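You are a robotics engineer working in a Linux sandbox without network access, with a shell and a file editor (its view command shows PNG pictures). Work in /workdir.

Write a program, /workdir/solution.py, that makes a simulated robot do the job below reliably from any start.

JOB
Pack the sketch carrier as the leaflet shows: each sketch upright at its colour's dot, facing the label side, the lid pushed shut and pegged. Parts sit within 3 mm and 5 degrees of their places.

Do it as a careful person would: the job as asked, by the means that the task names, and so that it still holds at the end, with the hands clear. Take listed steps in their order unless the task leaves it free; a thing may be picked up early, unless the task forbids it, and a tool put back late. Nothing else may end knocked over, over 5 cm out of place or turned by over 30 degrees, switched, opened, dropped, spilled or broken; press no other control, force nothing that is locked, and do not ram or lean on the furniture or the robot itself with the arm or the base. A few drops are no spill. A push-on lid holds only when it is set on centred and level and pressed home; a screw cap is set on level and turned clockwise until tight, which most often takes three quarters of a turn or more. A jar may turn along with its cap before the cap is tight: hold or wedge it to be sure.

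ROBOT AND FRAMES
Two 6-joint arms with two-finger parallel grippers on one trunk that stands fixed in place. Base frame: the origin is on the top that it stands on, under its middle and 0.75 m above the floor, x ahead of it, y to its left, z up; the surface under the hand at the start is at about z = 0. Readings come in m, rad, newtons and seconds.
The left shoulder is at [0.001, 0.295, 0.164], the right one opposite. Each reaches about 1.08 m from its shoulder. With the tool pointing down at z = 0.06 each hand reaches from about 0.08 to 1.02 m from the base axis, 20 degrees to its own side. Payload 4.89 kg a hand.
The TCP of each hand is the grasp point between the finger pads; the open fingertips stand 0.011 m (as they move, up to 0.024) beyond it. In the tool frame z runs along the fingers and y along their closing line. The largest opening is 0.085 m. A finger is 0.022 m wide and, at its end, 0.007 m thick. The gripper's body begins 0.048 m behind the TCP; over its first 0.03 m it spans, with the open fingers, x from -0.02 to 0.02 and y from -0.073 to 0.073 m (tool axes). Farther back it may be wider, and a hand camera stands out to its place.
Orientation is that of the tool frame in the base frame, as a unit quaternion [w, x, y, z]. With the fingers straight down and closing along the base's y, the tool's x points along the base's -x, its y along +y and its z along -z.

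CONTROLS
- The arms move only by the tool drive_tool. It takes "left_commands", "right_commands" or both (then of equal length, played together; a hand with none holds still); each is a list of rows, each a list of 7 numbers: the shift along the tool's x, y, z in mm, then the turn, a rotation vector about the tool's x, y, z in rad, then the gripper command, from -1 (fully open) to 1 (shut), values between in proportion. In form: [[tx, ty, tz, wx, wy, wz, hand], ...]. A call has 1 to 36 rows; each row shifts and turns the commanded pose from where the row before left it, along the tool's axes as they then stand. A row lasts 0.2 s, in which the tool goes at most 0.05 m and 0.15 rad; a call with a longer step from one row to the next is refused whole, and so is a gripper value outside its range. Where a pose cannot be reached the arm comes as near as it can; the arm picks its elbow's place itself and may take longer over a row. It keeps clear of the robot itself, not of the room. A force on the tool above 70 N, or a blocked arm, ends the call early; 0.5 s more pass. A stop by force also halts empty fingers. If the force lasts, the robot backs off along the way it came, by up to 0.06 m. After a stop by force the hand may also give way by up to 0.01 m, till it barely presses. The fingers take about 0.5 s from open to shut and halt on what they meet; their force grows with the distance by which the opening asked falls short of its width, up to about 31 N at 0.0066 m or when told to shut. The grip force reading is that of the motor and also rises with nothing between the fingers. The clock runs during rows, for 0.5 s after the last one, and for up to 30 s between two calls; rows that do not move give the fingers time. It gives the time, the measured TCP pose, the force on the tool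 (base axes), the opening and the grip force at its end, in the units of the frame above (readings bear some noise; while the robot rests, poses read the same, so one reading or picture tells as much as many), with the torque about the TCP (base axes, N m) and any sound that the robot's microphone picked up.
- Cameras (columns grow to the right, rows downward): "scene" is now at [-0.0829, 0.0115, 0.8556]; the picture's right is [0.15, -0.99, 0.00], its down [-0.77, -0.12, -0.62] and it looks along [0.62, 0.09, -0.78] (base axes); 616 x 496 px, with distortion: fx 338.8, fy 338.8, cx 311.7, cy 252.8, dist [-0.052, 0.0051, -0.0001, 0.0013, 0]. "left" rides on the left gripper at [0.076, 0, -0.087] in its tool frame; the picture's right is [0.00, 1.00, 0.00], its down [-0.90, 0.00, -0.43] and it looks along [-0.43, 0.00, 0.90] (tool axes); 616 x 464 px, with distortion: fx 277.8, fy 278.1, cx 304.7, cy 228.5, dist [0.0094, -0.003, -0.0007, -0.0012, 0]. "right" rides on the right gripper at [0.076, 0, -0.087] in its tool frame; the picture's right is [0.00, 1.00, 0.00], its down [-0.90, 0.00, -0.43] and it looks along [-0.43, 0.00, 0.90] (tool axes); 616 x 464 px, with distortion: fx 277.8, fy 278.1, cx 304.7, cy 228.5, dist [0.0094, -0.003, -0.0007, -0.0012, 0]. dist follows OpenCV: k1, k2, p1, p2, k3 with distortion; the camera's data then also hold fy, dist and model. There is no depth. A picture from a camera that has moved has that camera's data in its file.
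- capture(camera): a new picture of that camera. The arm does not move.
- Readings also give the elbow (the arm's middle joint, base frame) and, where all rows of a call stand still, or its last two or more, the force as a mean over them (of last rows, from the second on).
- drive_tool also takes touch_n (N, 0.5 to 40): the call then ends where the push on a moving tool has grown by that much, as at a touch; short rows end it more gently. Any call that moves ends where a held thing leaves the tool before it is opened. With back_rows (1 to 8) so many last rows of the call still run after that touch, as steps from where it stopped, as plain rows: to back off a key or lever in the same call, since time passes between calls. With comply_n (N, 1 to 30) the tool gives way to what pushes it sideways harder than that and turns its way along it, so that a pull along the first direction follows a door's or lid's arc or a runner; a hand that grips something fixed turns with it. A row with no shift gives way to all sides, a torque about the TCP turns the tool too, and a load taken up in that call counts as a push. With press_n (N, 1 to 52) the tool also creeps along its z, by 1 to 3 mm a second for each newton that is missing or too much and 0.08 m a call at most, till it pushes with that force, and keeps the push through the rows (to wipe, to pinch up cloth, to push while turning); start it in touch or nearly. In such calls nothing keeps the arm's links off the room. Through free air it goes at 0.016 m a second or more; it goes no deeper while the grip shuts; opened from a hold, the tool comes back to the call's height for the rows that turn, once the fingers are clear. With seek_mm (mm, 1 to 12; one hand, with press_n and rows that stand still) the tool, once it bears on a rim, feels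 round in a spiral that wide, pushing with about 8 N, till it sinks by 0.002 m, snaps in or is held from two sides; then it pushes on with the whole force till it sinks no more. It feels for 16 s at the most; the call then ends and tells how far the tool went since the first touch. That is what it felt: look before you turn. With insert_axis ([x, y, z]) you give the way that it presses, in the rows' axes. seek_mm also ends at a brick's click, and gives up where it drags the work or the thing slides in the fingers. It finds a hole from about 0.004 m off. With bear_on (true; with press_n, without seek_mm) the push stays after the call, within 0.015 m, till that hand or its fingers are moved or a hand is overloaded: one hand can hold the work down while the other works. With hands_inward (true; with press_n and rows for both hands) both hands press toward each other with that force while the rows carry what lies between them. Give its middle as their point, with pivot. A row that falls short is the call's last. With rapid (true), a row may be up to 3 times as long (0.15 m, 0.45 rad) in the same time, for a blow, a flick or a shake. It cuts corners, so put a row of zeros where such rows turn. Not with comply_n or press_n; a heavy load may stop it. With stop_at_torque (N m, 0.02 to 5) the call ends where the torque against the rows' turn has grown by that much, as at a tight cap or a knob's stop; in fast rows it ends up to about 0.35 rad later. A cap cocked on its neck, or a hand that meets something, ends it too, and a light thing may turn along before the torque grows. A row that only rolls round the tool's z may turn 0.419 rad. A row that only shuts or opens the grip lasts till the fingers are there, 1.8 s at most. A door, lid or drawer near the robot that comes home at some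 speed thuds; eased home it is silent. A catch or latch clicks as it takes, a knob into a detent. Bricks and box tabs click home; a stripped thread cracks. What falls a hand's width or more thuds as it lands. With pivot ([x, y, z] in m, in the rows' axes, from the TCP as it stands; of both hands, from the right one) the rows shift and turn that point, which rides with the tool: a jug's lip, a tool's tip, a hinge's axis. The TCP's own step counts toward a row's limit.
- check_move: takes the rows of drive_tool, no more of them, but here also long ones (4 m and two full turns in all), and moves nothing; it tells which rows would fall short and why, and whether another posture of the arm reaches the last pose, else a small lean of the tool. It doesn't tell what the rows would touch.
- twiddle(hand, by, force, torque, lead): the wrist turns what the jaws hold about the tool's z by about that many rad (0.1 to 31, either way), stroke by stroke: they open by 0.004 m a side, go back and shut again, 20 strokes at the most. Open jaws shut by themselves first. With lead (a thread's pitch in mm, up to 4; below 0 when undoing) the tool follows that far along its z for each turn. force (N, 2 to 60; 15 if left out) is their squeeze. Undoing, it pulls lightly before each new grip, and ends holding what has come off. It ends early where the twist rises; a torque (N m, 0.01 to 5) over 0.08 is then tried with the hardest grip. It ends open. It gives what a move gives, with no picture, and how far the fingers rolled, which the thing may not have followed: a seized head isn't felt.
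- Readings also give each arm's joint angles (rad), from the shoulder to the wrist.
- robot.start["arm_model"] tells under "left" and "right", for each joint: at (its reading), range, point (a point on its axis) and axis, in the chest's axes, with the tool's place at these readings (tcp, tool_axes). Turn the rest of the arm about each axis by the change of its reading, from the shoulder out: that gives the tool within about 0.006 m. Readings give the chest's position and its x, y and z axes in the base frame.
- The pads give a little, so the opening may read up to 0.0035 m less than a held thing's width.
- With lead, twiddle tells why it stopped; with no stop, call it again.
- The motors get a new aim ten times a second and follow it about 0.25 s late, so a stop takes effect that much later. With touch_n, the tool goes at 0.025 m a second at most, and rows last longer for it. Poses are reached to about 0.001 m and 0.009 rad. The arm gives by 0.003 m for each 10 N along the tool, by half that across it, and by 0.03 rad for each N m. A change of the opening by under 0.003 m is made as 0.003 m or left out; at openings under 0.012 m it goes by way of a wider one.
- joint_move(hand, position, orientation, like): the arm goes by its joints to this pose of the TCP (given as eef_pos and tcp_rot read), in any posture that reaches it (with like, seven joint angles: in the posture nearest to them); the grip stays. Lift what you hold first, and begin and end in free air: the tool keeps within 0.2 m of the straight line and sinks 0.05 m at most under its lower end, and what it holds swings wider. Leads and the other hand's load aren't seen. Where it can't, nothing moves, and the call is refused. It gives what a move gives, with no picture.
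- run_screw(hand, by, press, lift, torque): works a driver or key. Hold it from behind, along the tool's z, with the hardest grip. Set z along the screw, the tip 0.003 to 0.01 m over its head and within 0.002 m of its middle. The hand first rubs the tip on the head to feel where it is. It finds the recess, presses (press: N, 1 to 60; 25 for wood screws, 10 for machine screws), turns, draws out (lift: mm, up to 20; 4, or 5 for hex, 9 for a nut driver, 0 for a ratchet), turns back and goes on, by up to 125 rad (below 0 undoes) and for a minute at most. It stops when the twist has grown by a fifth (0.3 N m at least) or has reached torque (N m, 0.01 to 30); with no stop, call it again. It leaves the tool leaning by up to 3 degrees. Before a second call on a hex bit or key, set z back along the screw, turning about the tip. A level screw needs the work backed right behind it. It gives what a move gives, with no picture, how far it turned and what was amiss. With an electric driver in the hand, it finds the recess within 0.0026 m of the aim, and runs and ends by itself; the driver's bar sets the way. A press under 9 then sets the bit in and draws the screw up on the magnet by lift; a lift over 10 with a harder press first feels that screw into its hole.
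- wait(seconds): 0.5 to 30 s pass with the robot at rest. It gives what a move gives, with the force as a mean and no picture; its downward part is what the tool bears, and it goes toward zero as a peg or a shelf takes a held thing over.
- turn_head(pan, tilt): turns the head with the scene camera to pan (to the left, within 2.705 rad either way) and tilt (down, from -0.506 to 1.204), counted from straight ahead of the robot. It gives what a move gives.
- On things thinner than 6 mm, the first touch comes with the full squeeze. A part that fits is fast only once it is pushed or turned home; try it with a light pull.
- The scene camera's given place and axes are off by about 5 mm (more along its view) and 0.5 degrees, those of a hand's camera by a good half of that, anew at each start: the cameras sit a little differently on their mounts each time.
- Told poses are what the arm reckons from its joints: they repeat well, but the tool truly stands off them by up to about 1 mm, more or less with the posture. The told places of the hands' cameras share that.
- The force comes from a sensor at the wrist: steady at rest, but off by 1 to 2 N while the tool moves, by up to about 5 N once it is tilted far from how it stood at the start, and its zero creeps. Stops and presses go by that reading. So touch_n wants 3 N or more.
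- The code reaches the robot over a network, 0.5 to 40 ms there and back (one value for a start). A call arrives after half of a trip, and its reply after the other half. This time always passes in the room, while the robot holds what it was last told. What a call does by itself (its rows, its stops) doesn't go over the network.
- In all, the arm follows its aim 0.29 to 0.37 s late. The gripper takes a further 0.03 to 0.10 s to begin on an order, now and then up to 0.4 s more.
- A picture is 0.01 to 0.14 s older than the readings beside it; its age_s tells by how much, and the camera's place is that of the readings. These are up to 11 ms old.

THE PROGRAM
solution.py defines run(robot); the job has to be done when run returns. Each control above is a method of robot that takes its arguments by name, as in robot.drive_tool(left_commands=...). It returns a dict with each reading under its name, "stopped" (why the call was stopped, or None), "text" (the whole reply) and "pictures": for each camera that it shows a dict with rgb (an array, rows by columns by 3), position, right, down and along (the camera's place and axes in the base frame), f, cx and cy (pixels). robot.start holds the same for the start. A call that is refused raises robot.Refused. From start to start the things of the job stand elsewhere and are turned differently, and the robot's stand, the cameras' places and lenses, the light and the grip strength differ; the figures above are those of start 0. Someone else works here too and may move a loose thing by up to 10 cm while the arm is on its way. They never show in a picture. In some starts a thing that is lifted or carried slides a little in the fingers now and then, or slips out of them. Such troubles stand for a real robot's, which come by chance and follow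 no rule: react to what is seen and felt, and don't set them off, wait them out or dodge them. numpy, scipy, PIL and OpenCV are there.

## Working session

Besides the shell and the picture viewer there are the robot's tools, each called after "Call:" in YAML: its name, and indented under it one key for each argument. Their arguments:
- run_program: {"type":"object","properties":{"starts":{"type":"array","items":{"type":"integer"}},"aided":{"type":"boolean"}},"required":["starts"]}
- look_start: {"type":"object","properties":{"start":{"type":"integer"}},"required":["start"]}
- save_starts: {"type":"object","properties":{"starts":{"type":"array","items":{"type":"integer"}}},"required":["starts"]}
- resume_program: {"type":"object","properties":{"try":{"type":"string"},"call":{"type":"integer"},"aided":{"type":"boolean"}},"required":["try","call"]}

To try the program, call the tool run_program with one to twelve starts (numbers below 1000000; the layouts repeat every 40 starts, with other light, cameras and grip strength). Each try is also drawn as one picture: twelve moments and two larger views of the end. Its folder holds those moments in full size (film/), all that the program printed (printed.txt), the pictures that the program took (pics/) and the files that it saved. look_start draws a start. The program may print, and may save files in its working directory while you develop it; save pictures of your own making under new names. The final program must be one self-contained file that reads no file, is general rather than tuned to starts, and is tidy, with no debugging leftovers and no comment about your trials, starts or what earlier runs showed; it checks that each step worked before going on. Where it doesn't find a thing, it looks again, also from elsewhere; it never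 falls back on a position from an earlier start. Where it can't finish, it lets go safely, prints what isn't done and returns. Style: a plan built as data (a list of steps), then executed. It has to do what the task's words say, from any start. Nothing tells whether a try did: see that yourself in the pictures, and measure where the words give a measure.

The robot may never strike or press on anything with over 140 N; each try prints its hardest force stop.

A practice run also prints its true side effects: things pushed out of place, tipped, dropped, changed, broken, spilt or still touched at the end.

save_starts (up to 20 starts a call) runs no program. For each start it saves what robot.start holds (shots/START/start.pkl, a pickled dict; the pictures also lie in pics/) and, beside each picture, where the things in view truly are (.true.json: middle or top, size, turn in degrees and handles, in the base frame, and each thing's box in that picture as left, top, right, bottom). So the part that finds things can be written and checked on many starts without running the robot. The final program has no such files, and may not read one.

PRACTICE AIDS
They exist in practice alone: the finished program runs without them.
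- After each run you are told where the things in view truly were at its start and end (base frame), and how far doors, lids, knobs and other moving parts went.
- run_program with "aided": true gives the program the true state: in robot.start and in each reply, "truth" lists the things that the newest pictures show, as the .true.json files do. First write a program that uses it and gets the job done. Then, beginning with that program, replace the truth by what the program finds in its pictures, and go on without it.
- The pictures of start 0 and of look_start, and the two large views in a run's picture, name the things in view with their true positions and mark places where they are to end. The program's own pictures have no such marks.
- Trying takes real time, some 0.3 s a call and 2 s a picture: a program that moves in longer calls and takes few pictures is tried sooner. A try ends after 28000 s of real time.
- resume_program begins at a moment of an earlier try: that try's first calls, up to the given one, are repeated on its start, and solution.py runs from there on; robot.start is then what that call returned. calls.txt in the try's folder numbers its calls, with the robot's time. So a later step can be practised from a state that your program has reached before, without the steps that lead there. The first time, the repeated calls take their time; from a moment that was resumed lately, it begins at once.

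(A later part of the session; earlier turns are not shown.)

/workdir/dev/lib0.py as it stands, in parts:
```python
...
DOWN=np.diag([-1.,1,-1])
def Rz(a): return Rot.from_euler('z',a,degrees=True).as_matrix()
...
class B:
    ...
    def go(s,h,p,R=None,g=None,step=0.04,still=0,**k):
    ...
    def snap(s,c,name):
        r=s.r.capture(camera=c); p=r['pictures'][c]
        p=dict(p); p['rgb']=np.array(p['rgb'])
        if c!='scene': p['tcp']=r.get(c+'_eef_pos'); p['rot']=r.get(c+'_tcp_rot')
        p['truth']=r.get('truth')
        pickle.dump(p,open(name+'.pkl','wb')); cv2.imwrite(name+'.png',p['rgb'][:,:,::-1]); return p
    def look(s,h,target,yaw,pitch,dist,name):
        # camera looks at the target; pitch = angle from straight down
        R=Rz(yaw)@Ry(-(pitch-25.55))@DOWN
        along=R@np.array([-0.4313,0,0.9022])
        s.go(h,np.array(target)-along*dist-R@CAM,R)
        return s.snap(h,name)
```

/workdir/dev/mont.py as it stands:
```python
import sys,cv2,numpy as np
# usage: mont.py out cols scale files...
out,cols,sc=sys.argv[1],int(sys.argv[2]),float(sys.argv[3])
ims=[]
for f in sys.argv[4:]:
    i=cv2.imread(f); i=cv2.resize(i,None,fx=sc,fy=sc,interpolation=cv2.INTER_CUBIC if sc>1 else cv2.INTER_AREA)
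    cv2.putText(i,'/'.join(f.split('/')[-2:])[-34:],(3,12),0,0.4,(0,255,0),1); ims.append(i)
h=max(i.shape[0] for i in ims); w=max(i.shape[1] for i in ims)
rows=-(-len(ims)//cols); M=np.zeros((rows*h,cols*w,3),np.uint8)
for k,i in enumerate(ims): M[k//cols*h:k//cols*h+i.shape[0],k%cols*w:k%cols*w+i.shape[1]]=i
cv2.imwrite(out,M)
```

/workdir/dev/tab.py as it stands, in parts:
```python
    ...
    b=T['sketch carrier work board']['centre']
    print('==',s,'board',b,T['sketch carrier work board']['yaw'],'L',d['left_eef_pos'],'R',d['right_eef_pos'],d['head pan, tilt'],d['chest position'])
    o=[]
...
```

View /workdir/dev/m.png

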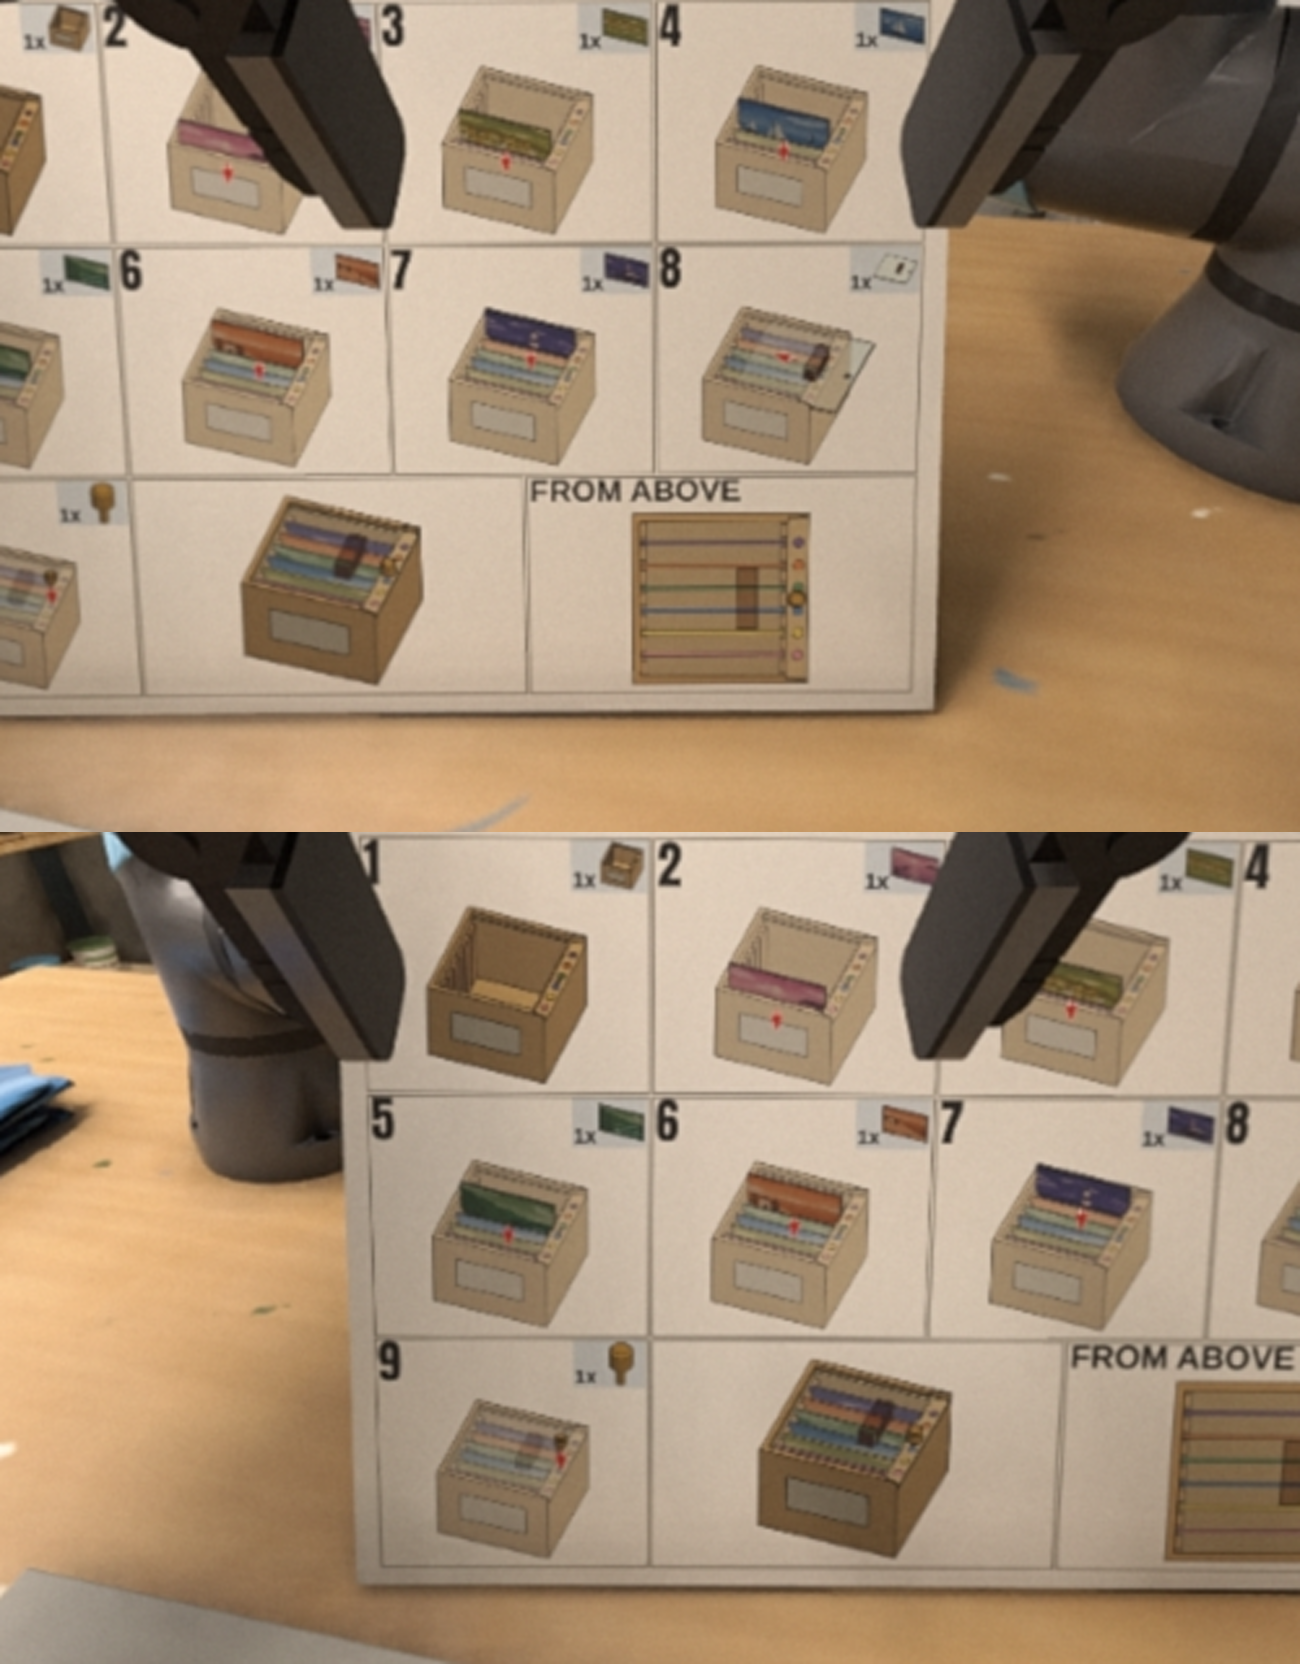

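View /workdir/runs/004_start0/film.png

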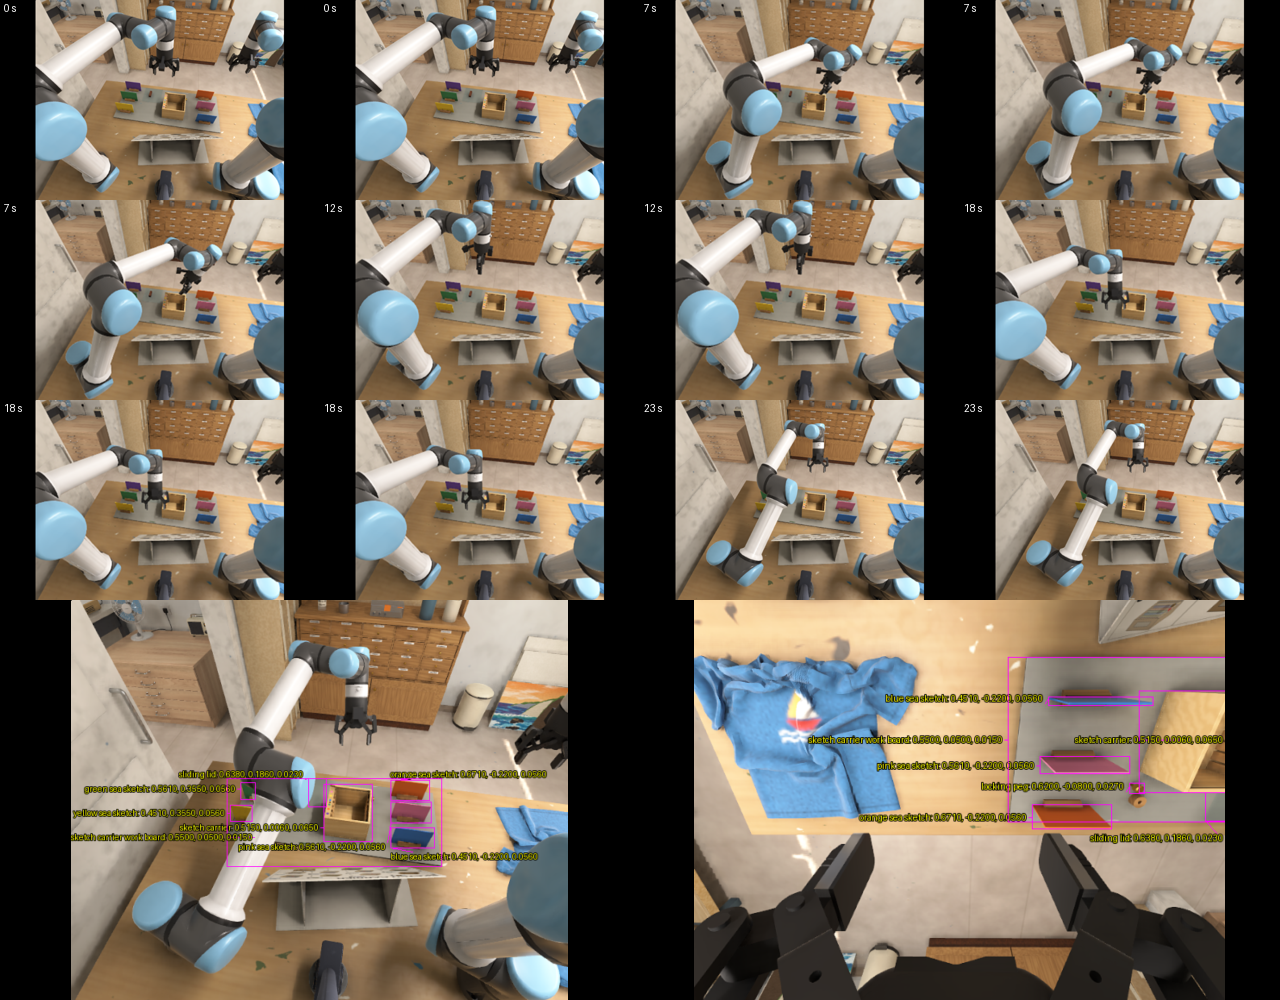

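```bash
cd /workdir; cat > dev/cam.py <<'E'
import numpy as np, cv2, pickle, json
def load(f):
    if f.endswith('.pkl'): p=pickle.load(open(f,'rb'))
    else:
        p=json.load(open(f[:-4]+'.json')); p['rgb']=cv2.imread(f)[:,:,::-1].copy()
    for k in ('position','right','down','along','dist'): p[k]=np.array(p[k],float)
    return p
def axes(p): return np.array([p['right'],p['down'],p['along']])
def proj(p,X):
    X=np.asarray(X,float); c=(X-p['position'])@axes(p).T
    x,y=c[...,0]/c[...,2],c[...,1]/c[...,2]; k1,k2,p1,p2,k3=p['dist']; r=x*x+y*y
    d=1+k1*r+k2*r*r+k3*r**3
    return np.stack([p['f']*(x*d+2*p1*x*y+p2*(r+2*x*x))+p['cx'],p['fy']*(y*d+p1*(r+2*y*y)+2*p2*x*y)+p['cy']],-1)
def ray(p,uv):
    K=np.array([[p['f'],0,p['cx']],[0,p['fy'],p['cy']],[0,0,1]])
    n=cv2.undistortPoints(np.array(uv,float).reshape(-1,1,2),K,p['dist']).reshape(-1,2)
    d=np.c_[n,np.ones(len(n))]@axes(p); return d/np.linalg.norm(d,axis=1)[:,None]
def plane(p,uv,z,ax=2):
    d=ray(p,uv); return p['position']+d*((z-p['position'][ax])/d[:,ax])[:,None]
def tri(obs):
    A=np.zeros((3,3));b=np.zeros(3)
    for p,uv in obs:
        d=ray(p,uv)[0]; M=np.eye(3)-np.outer(d,d); A+=M; b+=M@p['position']
    X=np.linalg.solve(A,b); return X,[np.round(proj(p,X)-uv,2) for p,uv in obs]
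def ortho(p,o,ex,ey,ur,vr,res=0.0002,grid=0.01):
    u=np.arange(ur[0],ur[1],res); v=np.arange(vr[0],vr[1],res)
    X=np.array(o)+u[None,:,None]*np.array(ex)+v[:,None,None]*np.array(ey)
    m=proj(p,X).astype(np.float32)
    im=cv2.remap(p['rgb'][:,:,::-1].copy(),m[...,0],m[...,1],cv2.INTER_CUBIC)
    if grid:
        ov=im.copy()
        for g in np.arange(np.ceil(ur[0]/grid),ur[1]/grid):
            x=int(round((g*grid-ur[0])/res)); cv2.line(ov,(x,0),(x,im.shape[0]),(255,255,0),1); cv2.putText(im,'%d'%round(g*grid*1000),(x+2,12),0,0.4,(0,255,0),1);cv2.putText(ov,'%d'%round(g*grid*1000),(x+2,12),0,0.4,(0,255,0),1)
        for g in np.arange(np.ceil(vr[0]/grid),vr[1]/grid):
            y=int(round((g*grid-vr[0])/res)); cv2.line(ov,(0,y),(im.shape[1],y),(255,255,0),1); cv2.putText(im,'%d'%round(g*grid*1000),(2,y-2),0,0.4,(0,255,0),1);cv2.putText(ov,'%d'%round(g*grid*1000),(2,y-2),0,0.4,(0,255,0),1)
        im=cv2.addWeighted(im,0.7,ov,0.3,0)
    return im
E
cat dev/lib0.py > solution.py; cat >> solution.py <<'E'
def run(robot):
    b=B(robot)
    C=np.array([0.515,0.006,0.12])
    b.go('right',[0.5,-0.45,0.4],DOWN)
    b.go('left',[0.515,0.1,0.3],Rz(-90)@DOWN,g=-1)
    b.look('left',C+[0,0.065,0],-90,5,0.145,'d1')
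    b.look('left',C+[0.05,0.065,0],-90,5,0.145,'d2')
    b.look('left',C+[-0.05,0.065,0],-90,5,0.145,'d3')
    b.look('left',C+[0,0.05,0],-90,25,0.2,'d4')
    b.look('left',C+[0.05,0.05,0],-90,70,0.15,'m1')
    b.look('left',C+[0.0,0.05,0],-90,80,0.17,'m2')
    b.look('left',C+[-0.05,0.05,0],-90,70,0.15,'m3')
    b.go('left',[0.515,0.1,0.3],Rz(-90)@DOWN)
    b.look('left',C+[0,-0.055,-0.01],-90,30,0.16,'s1')
    b.look('left',C+[0,-0.055,-0.01],-90,45,0.16,'s2')
    b.go('left',[0.515,0.1,0.3],Rz(0)@DOWN)
    b.look('left',C+[0.065,0.055,-0.01],0,50,0.16,'g1')
    b.look('left',C+[0.065,-0.055,-0.01],0,50,0.16,'g2')
    b.go('left',[0.6,0.1,0.3],Rz(-90)@DOWN)
    b.look('left',[0.638,0.21,0.014],-90,5,0.17,'l1')
    b.look('left',[0.638,0.19,0.014],-90,20,0.25,'l2')
    b.look('left',[0.638,0.21,0.014],-90,-10,0.2,'l3')
    b.go('left',[0.55,0.3,0.25],Rz(-90)@DOWN)
    b.look('left',[0.561,0.355,0.1],-90,10,0.17,'c1')
    b.look('left',[0.561,0.38,0.05],-90,50,0.25,'c2')
    b.go('left',[0.5,0.35,0.35],Rz(0)@DOWN)
    b.look('left',[0.451,0.355,0.05],0,45,0.25,'c3')
    b.go('left',[0.5,0.4,0.35],Rz(0)@DOWN)
    b.go('right',[0.6,-0.1,0.3],Rz(90)@DOWN)
    b.look('right',[0.63,-0.08,0.03],90,20,0.22,'p1')
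    b.look('right',[0.63,-0.08,0.03],90,45,0.25,'p2')
    b.look('right',C+[0,0.055,-0.01],90,40,0.17,'s3')
    b.look('right',C+[0,0.0,0],90,10,0.2,'s4')
    b.go('right',[0.5,-0.1,0.3],Rz(90)@DOWN)
    for g in (-0.5,0,0.5,0.7,0.8,1):
        b.go('right',[0.5,-0.1,0.3],Rz(90)@DOWN,g=g,still=3)
        b.snap('right','grip%d'%(g*10))
E
```

```text
(no output)
```

Call:
run_program:
  starts: [0]
  aided: true

```text
start 0: the program ran to its end; ended at 69 s after 64 calls; force stops 0; side effects: none; picture: runs/005_start0/film.png
truly, at the start (base frame, m): pink sea sketch middle [0.561, -0.22, 0.056], turned 90.0 degrees; yellow sea sketch middle [0.451, 0.355, 0.056], turned 90.0 degrees; blue sea sketch middle [0.451, -0.22, 0.056], turned 90.0 degrees; green sea sketch middle [0.561, 0.355, 0.056], turned 90.0 degrees; orange sea sketch middle [0.671, -0.22, 0.056], turned 90.0 degrees; purple sea sketch middle [0.671, 0.355, 0.056], turned 90.0 degrees; sliding lid middle [0.638, 0.186, 0.023], turned 90.0 degrees; locking peg middle [0.62, -0.08, 0.027], turned 16.0 degrees; sketch carrier middle [0.515, 0.006, 0.065], turned 90.0 degrees; sketch carrier work board middle [0.55, 0.05, 0.015], turned 90.0 degrees; sketch carrier leaflet middle [0.232, -0.02, 0.133], turned 101.0 degrees
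truly, at the end (base frame, m): pink sea sketch middle [0.561, -0.22, 0.056], turned 90.0 degrees; yellow sea sketch middle [0.451, 0.355, 0.056], turned 90.0 degrees; blue sea sketch middle [0.451, -0.22, 0.056], turned 90.0 degrees; green sea sketch middle [0.561, 0.355, 0.056], turned 90.0 degrees; orange sea sketch middle [0.671, -0.22, 0.056], turned 90.0 degrees; purple sea sketch middle [0.671, 0.355, 0.056], turned 90.0 degrees; sliding lid middle [0.638, 0.186, 0.023], turned 90.0 degrees; locking peg middle [0.62, -0.08, 0.027], turned 16.0 degrees; sketch carrier middle [0.515, 0.006, 0.065], turned 90.0 degrees; sketch carrier work board middle [0.55, 0.05, 0.015], turned 90.0 degrees; sketch carrier leaflet middle [0.232, -0.02, 0.133], turned 101.0 degrees
 0.355  0.17  ] err mm [-0.3  0.  -0.1] rot [-0.25 -0.13  0.07] F [0.0, 1.2, 0.7] gap 0.0853 0.0 stop None t 45.5 [] J [-0.319, -0.663, 0.0, 2.58, 2.239, 1.461, -0.3]
left go [0.5  0.4  0.35] err mm [ 0.5 -1.5 -0.8] rot [0.11 0.   0.  ] F [-0.3, 0.4, -0.1] gap 0.0853 0.0 stop None t 47.5 [] J [-0.258, -0.169, 0.0, 1.719, 1.55, 1.573, -0.26]
right go [ 0.6 -0.1  0.3] err mm [ 0.1  0.2 -0.1] rot [-0.24 -0.08  0.  ] F [-0.1, 0.3, -0.5] gap 0.0853 0.1 stop None t 50.8 [] J [0.321, 0.291, 0.0, 1.353, 1.646, 1.574, -1.248]
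right go [ 0.63   -0.088   0.1428] err mm [0.  0.7 0.7] rot [ 0.12  0.24 -0.09] F [0.0, 0.0, -0.2] gap 0.0853 0.1 stop None t 52.5 [] J [0.356, 0.483, 0.0, 1.485, 1.934, 1.658, -1.211]
right go [ 0.63   -0.1561  0.15  ] err mm [ 0.4 -0.1  0.2] rot [ 0.09 -0.48 -0.08] F [-0.8, 1.1, -0.7] gap 0.0853 0.2 stop None t 54.1 [] J [0.086, 0.335, 0.0, 1.745, 2.121, 1.23, -1.48]
right go [0.515  0.047  0.1749] err mm [-0.8 -0.1 -0.2] rot [0.17 0.31 0.12] F [-0.9, 0.1, -0.5] gap 0.0853 0.0 stop None t 56.1 [] J [0.506, 0.34, 0.0, 1.672, 2.133, 1.346, -1.052]
right go [0.515  0.0212 0.2128] err mm [ 0.4 -0.1  0.3] rot [-0.14  0.07 -0.09] F [0.1, 0.4, -1.3] gap 0.0853 0.1 stop None t 58.0 [] J [0.641, 0.454, 0.0, 1.332, 1.618, 1.789, -0.909]
right go [ 0.5 -0.1  0.3] err mm [-0.5  0.  -0.4] rot [0.24 0.08 0.  ] F [-0.1, 0.2, 0.2] gap 0.0853 0.1 stop None t 59.6 [] J [0.377, 0.089, 0.0, 1.6, 1.688, 1.566, -1.194]
right go [ 0.5 -0.1  0.3] err mm [0.8 0.  0.1] rot [-0.32  0.16  0.  ] F [-0.3, 0.5, -0.7] gap 0.064 0.0 stop None t 61.1 [] J [0.382, 0.093, 0.0, 1.592, 1.682, 1.574, -1.19]
right go [ 0.5 -0.1  0.3] err mm [-0.8 -0.2  0.3] rot [ 0.32 -0.32  0.  ] F [0.1, 0.3, -0.5] gap 0.0421 0.1 stop None t 62.7 [] J [0.379, 0.084, 0.0, 1.604, 1.696, 1.567, -1.192]
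right go [ 0.5 -0.1  0.3] err mm [ 0.6 -0.1 -0.2] rot [-0.24  0.08  0.  ] F [0.0, 0.8, -0.6] gap 0.0213 0.0 stop None t 64.2 [] J [0.382, 0.093, 0.0, 1.592, 1.682, 1.574, -1.19]
right go [ 0.5 -0.1  0.3] err mm [ 0.6 -0.1 -0.2] rot [-0.24  0.08  0.  ] F [0.1, 0.5, -0.6] gap 0.0133 0.0 stop None t 65.8 [] J [0.382, 0.093, 0.0, 1.593, 1.682, 1.574, -1.19]
right go [ 0.5 -0.1  0.3] err mm [-0.4  0.   0. ] rot [0.16 0.16 0.  ] F [0.0, 0.5, -1.0] gap 0.0083 0.2 stop None t 67.4 [] J [0.377, 0.089, 0.0, 1.599, 1.686, 1.566, -1.194]
right go [ 0.5 -0.1  0.3] err mm [-0.5 -0.1  1.1] rot [ 0.32 -0.32  0.  ] F [-0.7, 0.5, -0.8] gap 0.0 25.0 stop None t 68.9 [] J [0.379, 0.084, 0.0, 1.604, 1.695, 1.567, -1.192]
```

```bash
cd /workdir; cut -c1-150 runs/005_start0/printed.txt | head -30; python3 dev/mont.py dev/m.png 3 1 runs/005_start0/{d1,d2,d3,m1,m2,m3,s1,s2,g1}.png;  python3 dev/mont.py dev/m2.png 3 1 runs/005_start0/{g2,l1,l2,c1,c2,c3,p1,p2,s3}.png
```

```text
right go [ 0.5  -0.45  0.4 ] err mm [-0.6 -0.4 -0.4] rot [ 0.23 -0.11  0.  ] F [-0.3, 0.8, -0.6] gap 0.0853 0.0 stop None t 1.6 [] J [-0.38, -0.162, 0
left go [0.515 0.1   0.3  ] err mm [0.  0.5 0.1] rot [0.   0.   0.16] F [-0.3, 0.2, 0.7] gap 0.0853 0.0 stop None t 4.9 [] J [0.368, 0.119, 0.0, 1.564
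left go [0.515  0.043  0.1563] err mm [-0.3  0.2  0.8] rot [ 0.23 -0.25  0.04] F [0.5, -0.3, 0.0] gap 0.0853 0.1 stop None t 6.4 [] J [0.586, 0.421, 0
left go [0.565  0.043  0.1563] err mm [ 0.3 -0.7 -1.2] rot [0.05 0.4  0.07] F [0.2, -0.6, 0.1] gap 0.0853 0.1 stop None t 7.6 [] J [0.543, 0.508, 0.0,
left go [0.465  0.043  0.1563] err mm [ 0.2  0.9 -0.1] rot [-0.43 -0.47 -0.58] F [1.3, 0.0, 1.0] gap 0.0853 0.1 stop None t 8.9 [] J [0.63, 0.339, 0.0
left go [0.515  0.0654 0.2135] err mm [ 0.3 -1.  -0.4] rot [0.34 0.24 0.49] F [-0.1, 0.2, 0.3] gap 0.0853 0.1 stop None t 10.3 [] J [0.435, 0.22, 0.0,
left go [0.565  0.0818 0.1624] err mm [-0.   0.4  0.6] rot [-0.12 -0.06 -0.15] F [0.1, 1.5, -0.1] gap 0.0853 0.1 stop None t 12.5 [] J [0.066, 0.262, 
left go [0.515  0.1084 0.1608] err mm [-0.2 -0.1 -0.2] rot [-0.13  0.07  0.14] F [0.9, 2.1, -0.9] gap 0.0853 0.1 stop None t 13.7 [] J [-0.044, 0.169,
left go [0.465  0.0818 0.1624] err mm [ 0.1  0.6 -0.2] rot [ 0.25 -0.15  0.06] F [0.1, 2.6, -0.8] gap 0.0853 0.0 stop None t 14.8 [] J [0.086, 0.059, 
left go [0.515 0.1   0.3  ] err mm [ 0.  -0.6  0. ] rot [-0.24  0.08 -0.16] F [0.9, 0.5, 1.0] gap 0.0853 0.0 stop None t 16.8 [] J [0.368, 0.119, 0.0,
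left go [ 0.515  -0.0515  0.1677] err mm [-0.7  0.4 -0.5] rot [ 0.4  -0.   -0.08] F [-0.7, -0.6, 0.5] gap 0.0853 0.0 stop None t 18.7 [] J [0.574, 0.4
left go [ 0.515  -0.0365  0.1664] err mm [ 0.  -0.  -0.3] rot [-0.17  0.08 -0.01] F [0.0, 0.3, -0.9] gap 0.0853 0.0 stop None t 20.1 [] J [0.461, 0.31
left go [0.515 0.1   0.3  ] err mm [ 0.5 -0.3  0. ] rot [-0.23  0.23  0.23] F [0.0, 0.2, -0.7] gap 0.0853 0.0 stop None t 23.4 [] J [0.368, 0.12, 0.0,
left go [0.5626 0.061  0.1651] err mm [0.4 0.8 1.1] rot [ 0.25 -0.04 -0.06] F [0.6, 1.6, 0.0] gap 0.0853 0.1 stop None t 25.0 [] J [0.476, 0.26, 0.0, 
left go [ 0.5626 -0.049   0.1651] err mm [-0.8  0.2 -0.7] rot [ 0.34 -0.15  0.07] F [1.2, 0.8, 0.2] gap 0.0853 0.1 stop None t 26.3 [] J [0.646, 0.419
left go [0.6 0.1 0.3] err mm [ 1.4  0.5 -1.1] rot [-0.49 -0.   -0.16] F [0.0, 0.3, -0.6] gap 0.0853 0.1 stop None t 29.7 [] J [0.316, 0.291, 0.0, 1.35
left go [0.638  0.1842 0.0752] err mm [-0.5  0.3  0.1] rot [ 0.15 -0.04  0.24] F [0.5, 0.3, 1.8] gap 0.0853 0.0 stop None t 31.8 [] J [0.304, 0.543, 0
left go [0.638  0.2083 0.155 ] err mm [ 0.5 -0.1 -0.8] rot [ 0.12  0.18 -0.4 ] F [-0.6, -0.3, 1.5] gap 0.0853 0.0 stop None t 33.2 [] J [0.171, 0.37, 
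left go [0.638 0.164 0.096] err mm [ 0.1 -0.2  1. ] rot [-0.14 -0.28 -0.18] F [0.7, -0.6, 2.0] gap 0.0853 0.0 stop None t 35.0 [] J [0.408, 0.621, 0.0
left go [0.55 0.3  0.25] err mm [-0.6  0.  -0.7] rot [ 0.   -0.16  0.16] F [0.0, 0.0, 0.4] gap 0.0853 0.0 stop None t 36.9 [] J [-0.028, 0.014, 0.0, 1
left go [0.561  0.3346 0.1632] err mm [-0.6  0.1  0.6] rot [-0.26  0.51 -0.18] F [1.1, 0.4, 0.8] gap 0.0853 0.1 stop None t 38.2 [] J [0.03, 0.145, 0.
left go [0.561  0.4663 0.163 ] err mm [-0.4 -0.1  0.8] rot [ 0.21 -0.54  0.2 ] F [0.1, 1.4, 0.2] gap 0.0853 0.1 stop None t 40.2 [] J [-0.546, 0.129, 
left go [0.5  0.35 0.35] err mm [ 1.  -0.3 -0.2] rot [0.34 0.11 0.11] F [0.2, 0.3, -0.4] gap 0.0853 0.1 stop None t 43.6 [] J [-0.143, -0.154, 0.0, 1.
left go [0.3749 0.355  0.17  ] err mm [-0.3  0.  -0.1] rot [-0.25 -0.13  0.07] F [0.0, 1.2, 0.7] gap 0.0853 0.0 stop None t 45.5 [] J [-0.319, -0.663,
left go [0.5  0.4  0.35] err mm [ 0.5 -1.5 -0.8] rot [0.11 0.   0.  ] F [-0.3, 0.4, -0.1] gap 0.0853 0.0 stop None t 47.5 [] J [-0.258, -0.169, 0.0, 1
right go [ 0.6 -0.1  0.3] err mm [ 0.1  0.2 -0.1] rot [-0.24 -0.08  0.  ] F [-0.1, 0.3, -0.5] gap 0.0853 0.1 stop None t 50.8 [] J [0.321, 0.291, 0.0,
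right go [ 0.63   -0.088   0.1428] err mm [0.  0.7 0.7] rot [ 0.12  0.24 -0.09] F [0.0, 0.0, -0.2] gap 0.0853 0.1 stop None t 52.5 [] J [0.356, 0.483,
right go [ 0.63   -0.1561  0.15  ] err mm [ 0.4 -0.1  0.2] rot [ 0.09 -0.48 -0.08] F [-0.8, 1.1, -0.7] gap 0.0853 0.2 stop None t 54.1 [] J [0.086, 0.
right go [0.515  0.047  0.1749] err mm [-0.8 -0.1 -0.2] rot [0.17 0.31 0.12] F [-0.9, 0.1, -0.5] gap 0.0853 0.0 stop None t 56.1 [] J [0.506, 0.34, 0.
right go [0.515  0.0212 0.2128] err mm [ 0.4 -0.1  0.3] rot [-0.14  0.07 -0.09] F [0.1, 0.4, -1.3] gap 0.0853 0.1 stop None t 58.0 [] J [0.641, 0.454,
```

View /workdir/dev/m.png

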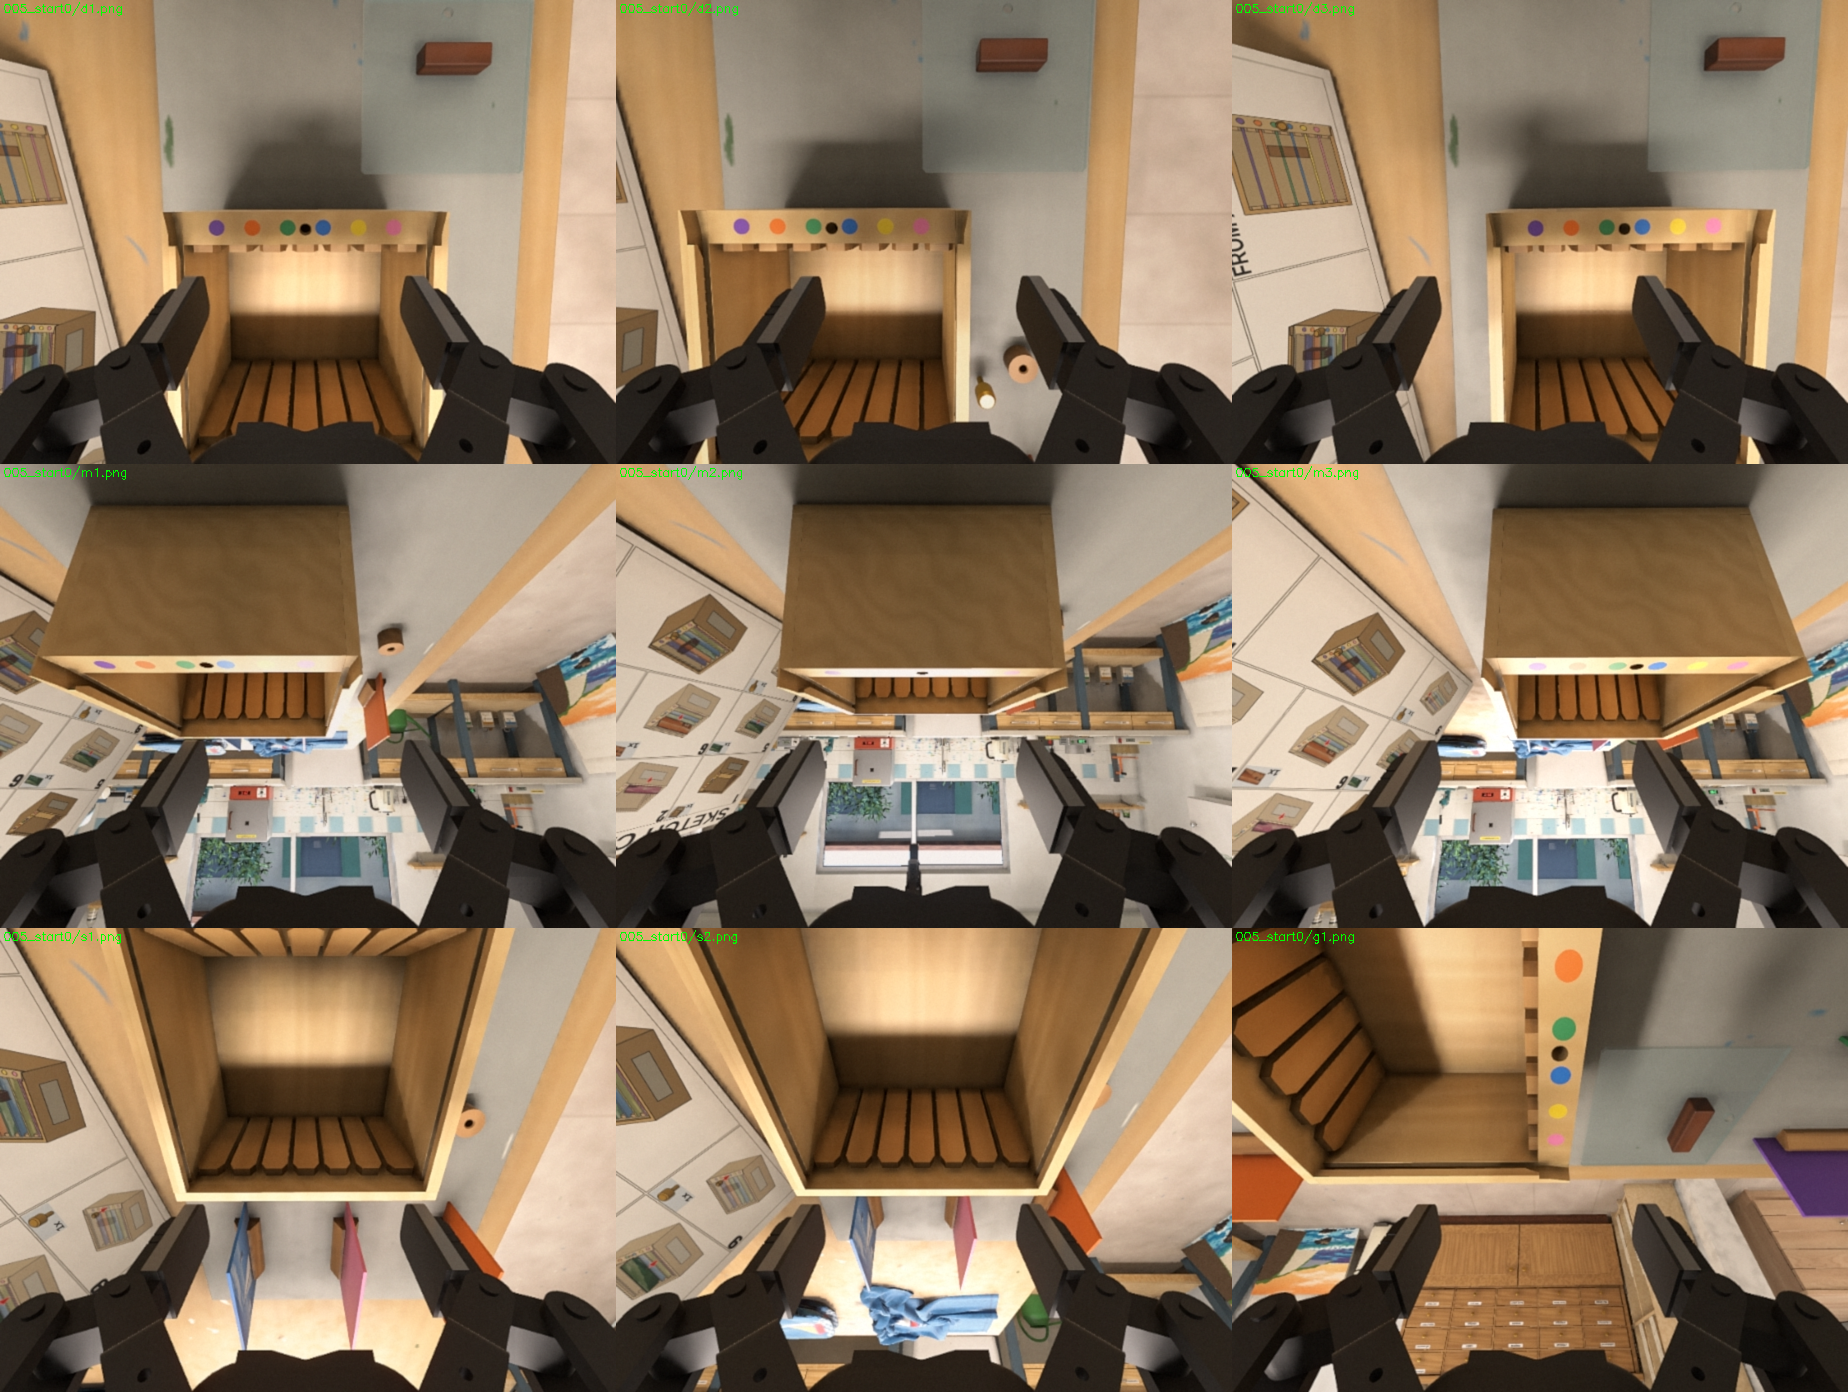

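View /workdir/dev/m2.png

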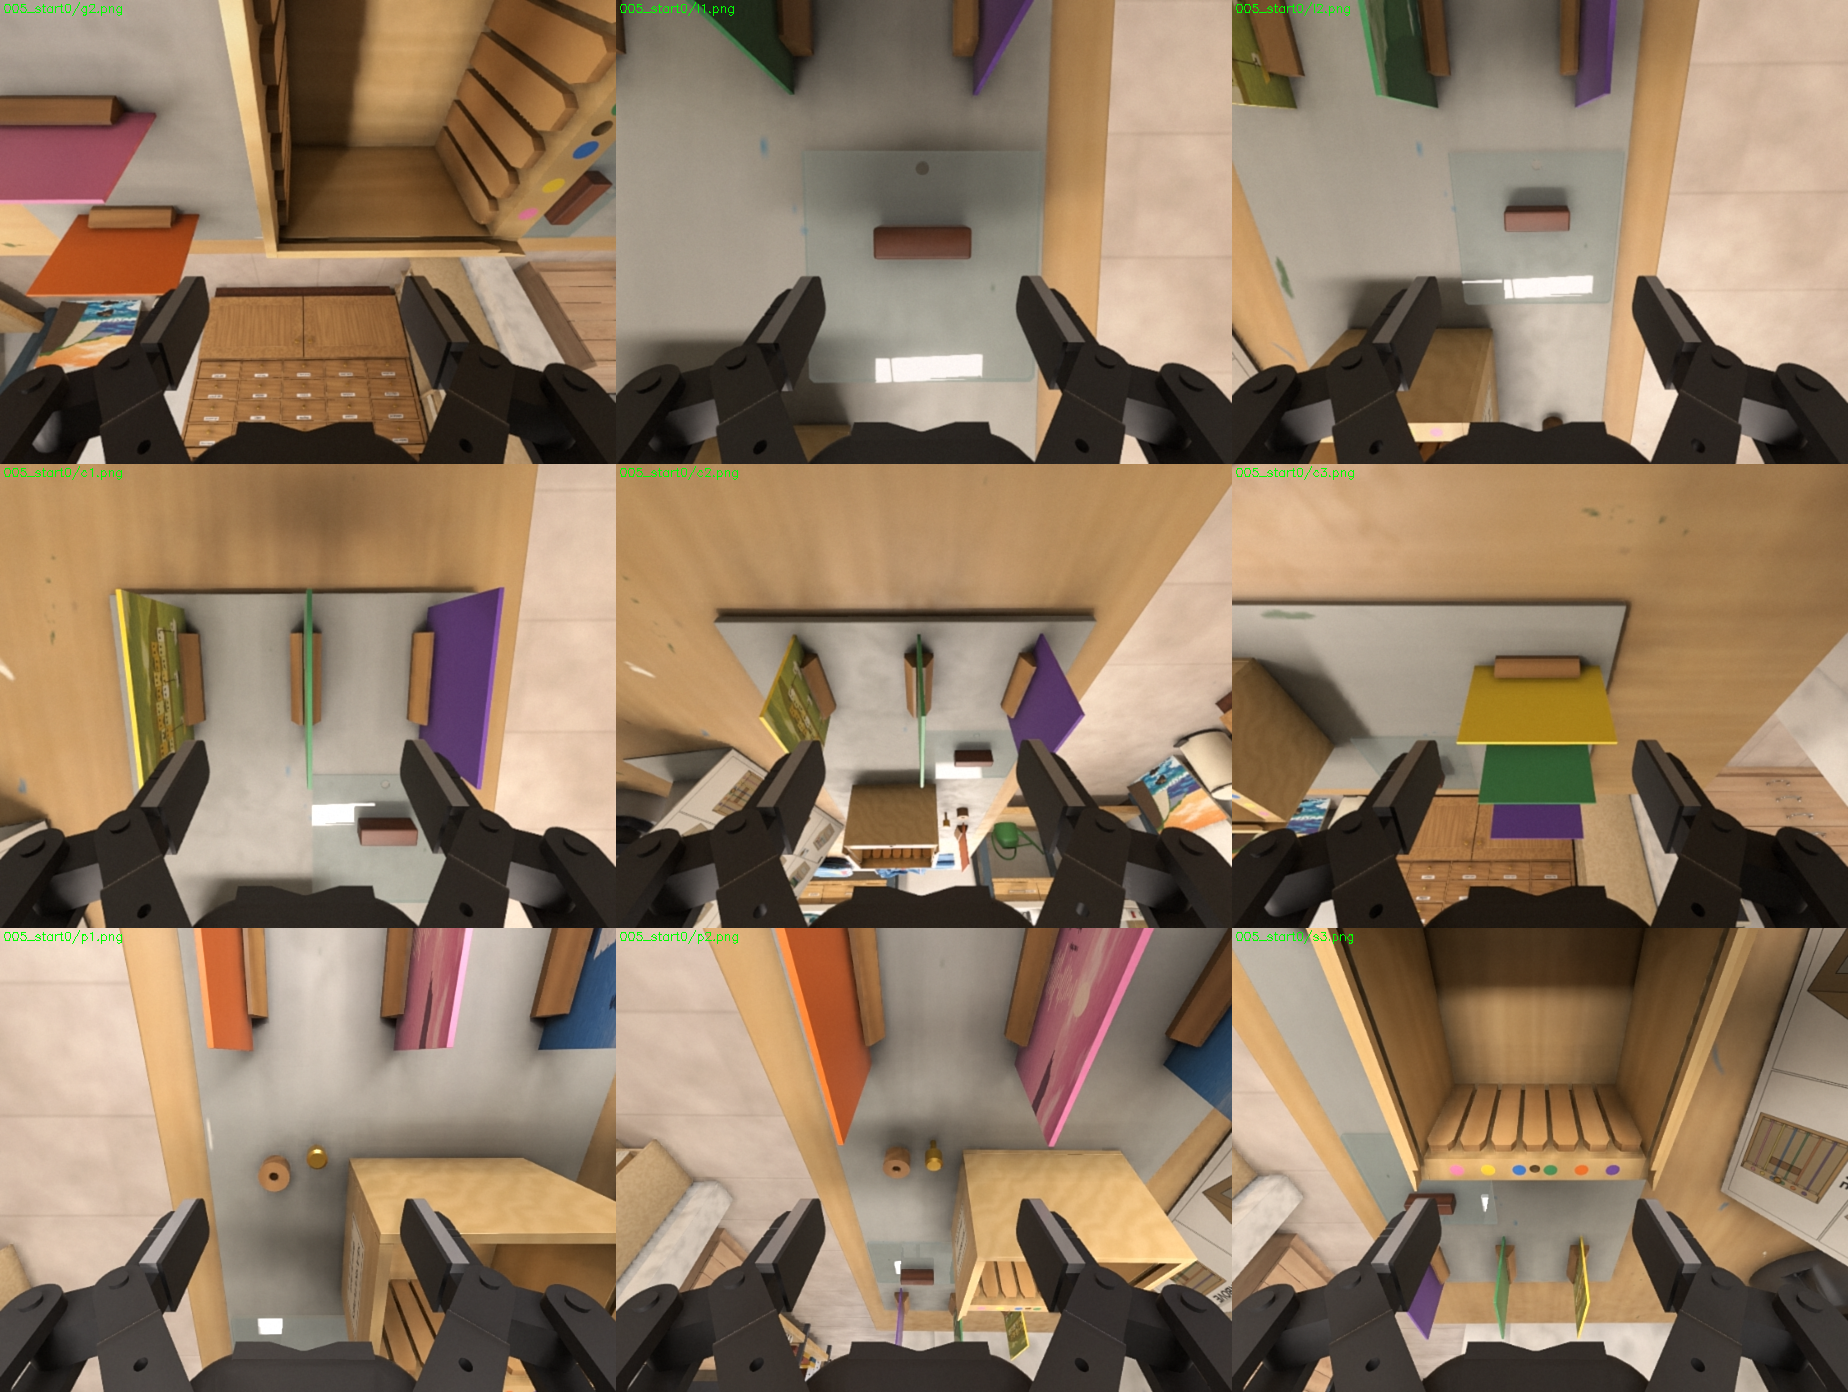

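```bash
cd /workdir; cat > dev/g1.py <<'E'
import sys; sys.path.insert(0,'dev')
from cam import *
R='runs/005_start0/'
P={n:load(R+n+'.pkl') for n in 'd1 d2 d3 d4 m1 m2 m3 s1 s2 s3 s4 g1 g2 l1 l2 l3 c1 c2 c3 p1 p2'.split()}
def blob(p,uv,r=11):
    im=p['rgb'].astype(float); x,y=int(round(uv[0])),int(round(uv[1]))
    w=im[y-r:y+r+1,x-r:x+r+1]; c=im[y-1:y+2,x-1:x+2].mean((0,1))
    d=np.linalg.norm(w-c,axis=2); bg=np.median(np.r_[d[0],d[-1]])
    m=(d<bg*0.5).astype(np.uint8); n,l=cv2.connectedComponents(m); m=l==l[r,r]
    yy,xx=np.nonzero(m); return np.array([x-r+xx.mean(),y-r+yy.mean()])
if __name__=='__main__':
  for k,dx in enumerate([-0.047,-0.028,-0.009,0,0.009,0.028,0.047]):
    X=np.array([0.515+dx,0.072,0.112])
    X,_=tri([(P['d1'],[[216,227],[252,227],[287,227],[305,229],[323,227],[358,227],[394,227]][k]),(P['d2'],[[125,227],[161,227],[198,227],[215,228],[233,227],[269,227],[305,227]][k])])
    obs=[(P[n],blob(P[n],proj(P[n],X))) for n in ('d1','d2','d3','d4','g1')if 15<proj(P[n],X)[1]<440]
    X,e=tri(obs); print(np.round((X-[0.515,0.006,0])*1000,2),np.abs(e).max())
  o=[0.515,0.006,0]
  a=ortho(P['d1'],[0.515,0.006,0.12],[1,0,0],[0,-1,0],(-0.085,0.085),(-0.085,-0.04),0.000125)
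  b=ortho(P['d1'],[0.515,0.006,0.111],[1,0,0],[0,-1,0],(-0.085,0.085),(-0.085,-0.04),0.000125)
  c=ortho(P['m2'],[0.515,0.082,0],[1,0,0],[0,0,-1],(-0.085,0.085),(-0.13,-0.1),0.000125)
  d=ortho(P['s2'],[0.515,0.006-0.058,0],[1,0,0],[0,0,-1],(-0.085,0.085),(-0.125,-0.06),0.000125)
  cv2.imwrite('dev/m.png',np.vstack([a,b,c,d]))
E
python3 dev/g1.py
```

```text
[-49.96  66.15 109.81] 0.71
[-29.83  66.38 110.4 ] 1.44
[ -9.98  66.41 110.31] 0.79
[1.0000e-02 6.5570e+01 1.1111e+02] 1.55
[  9.93  66.63 111.13] 1.62
[ 29.67  66.68 111.25] 1.35
[ 49.43  66.69 111.36] 1.44
```

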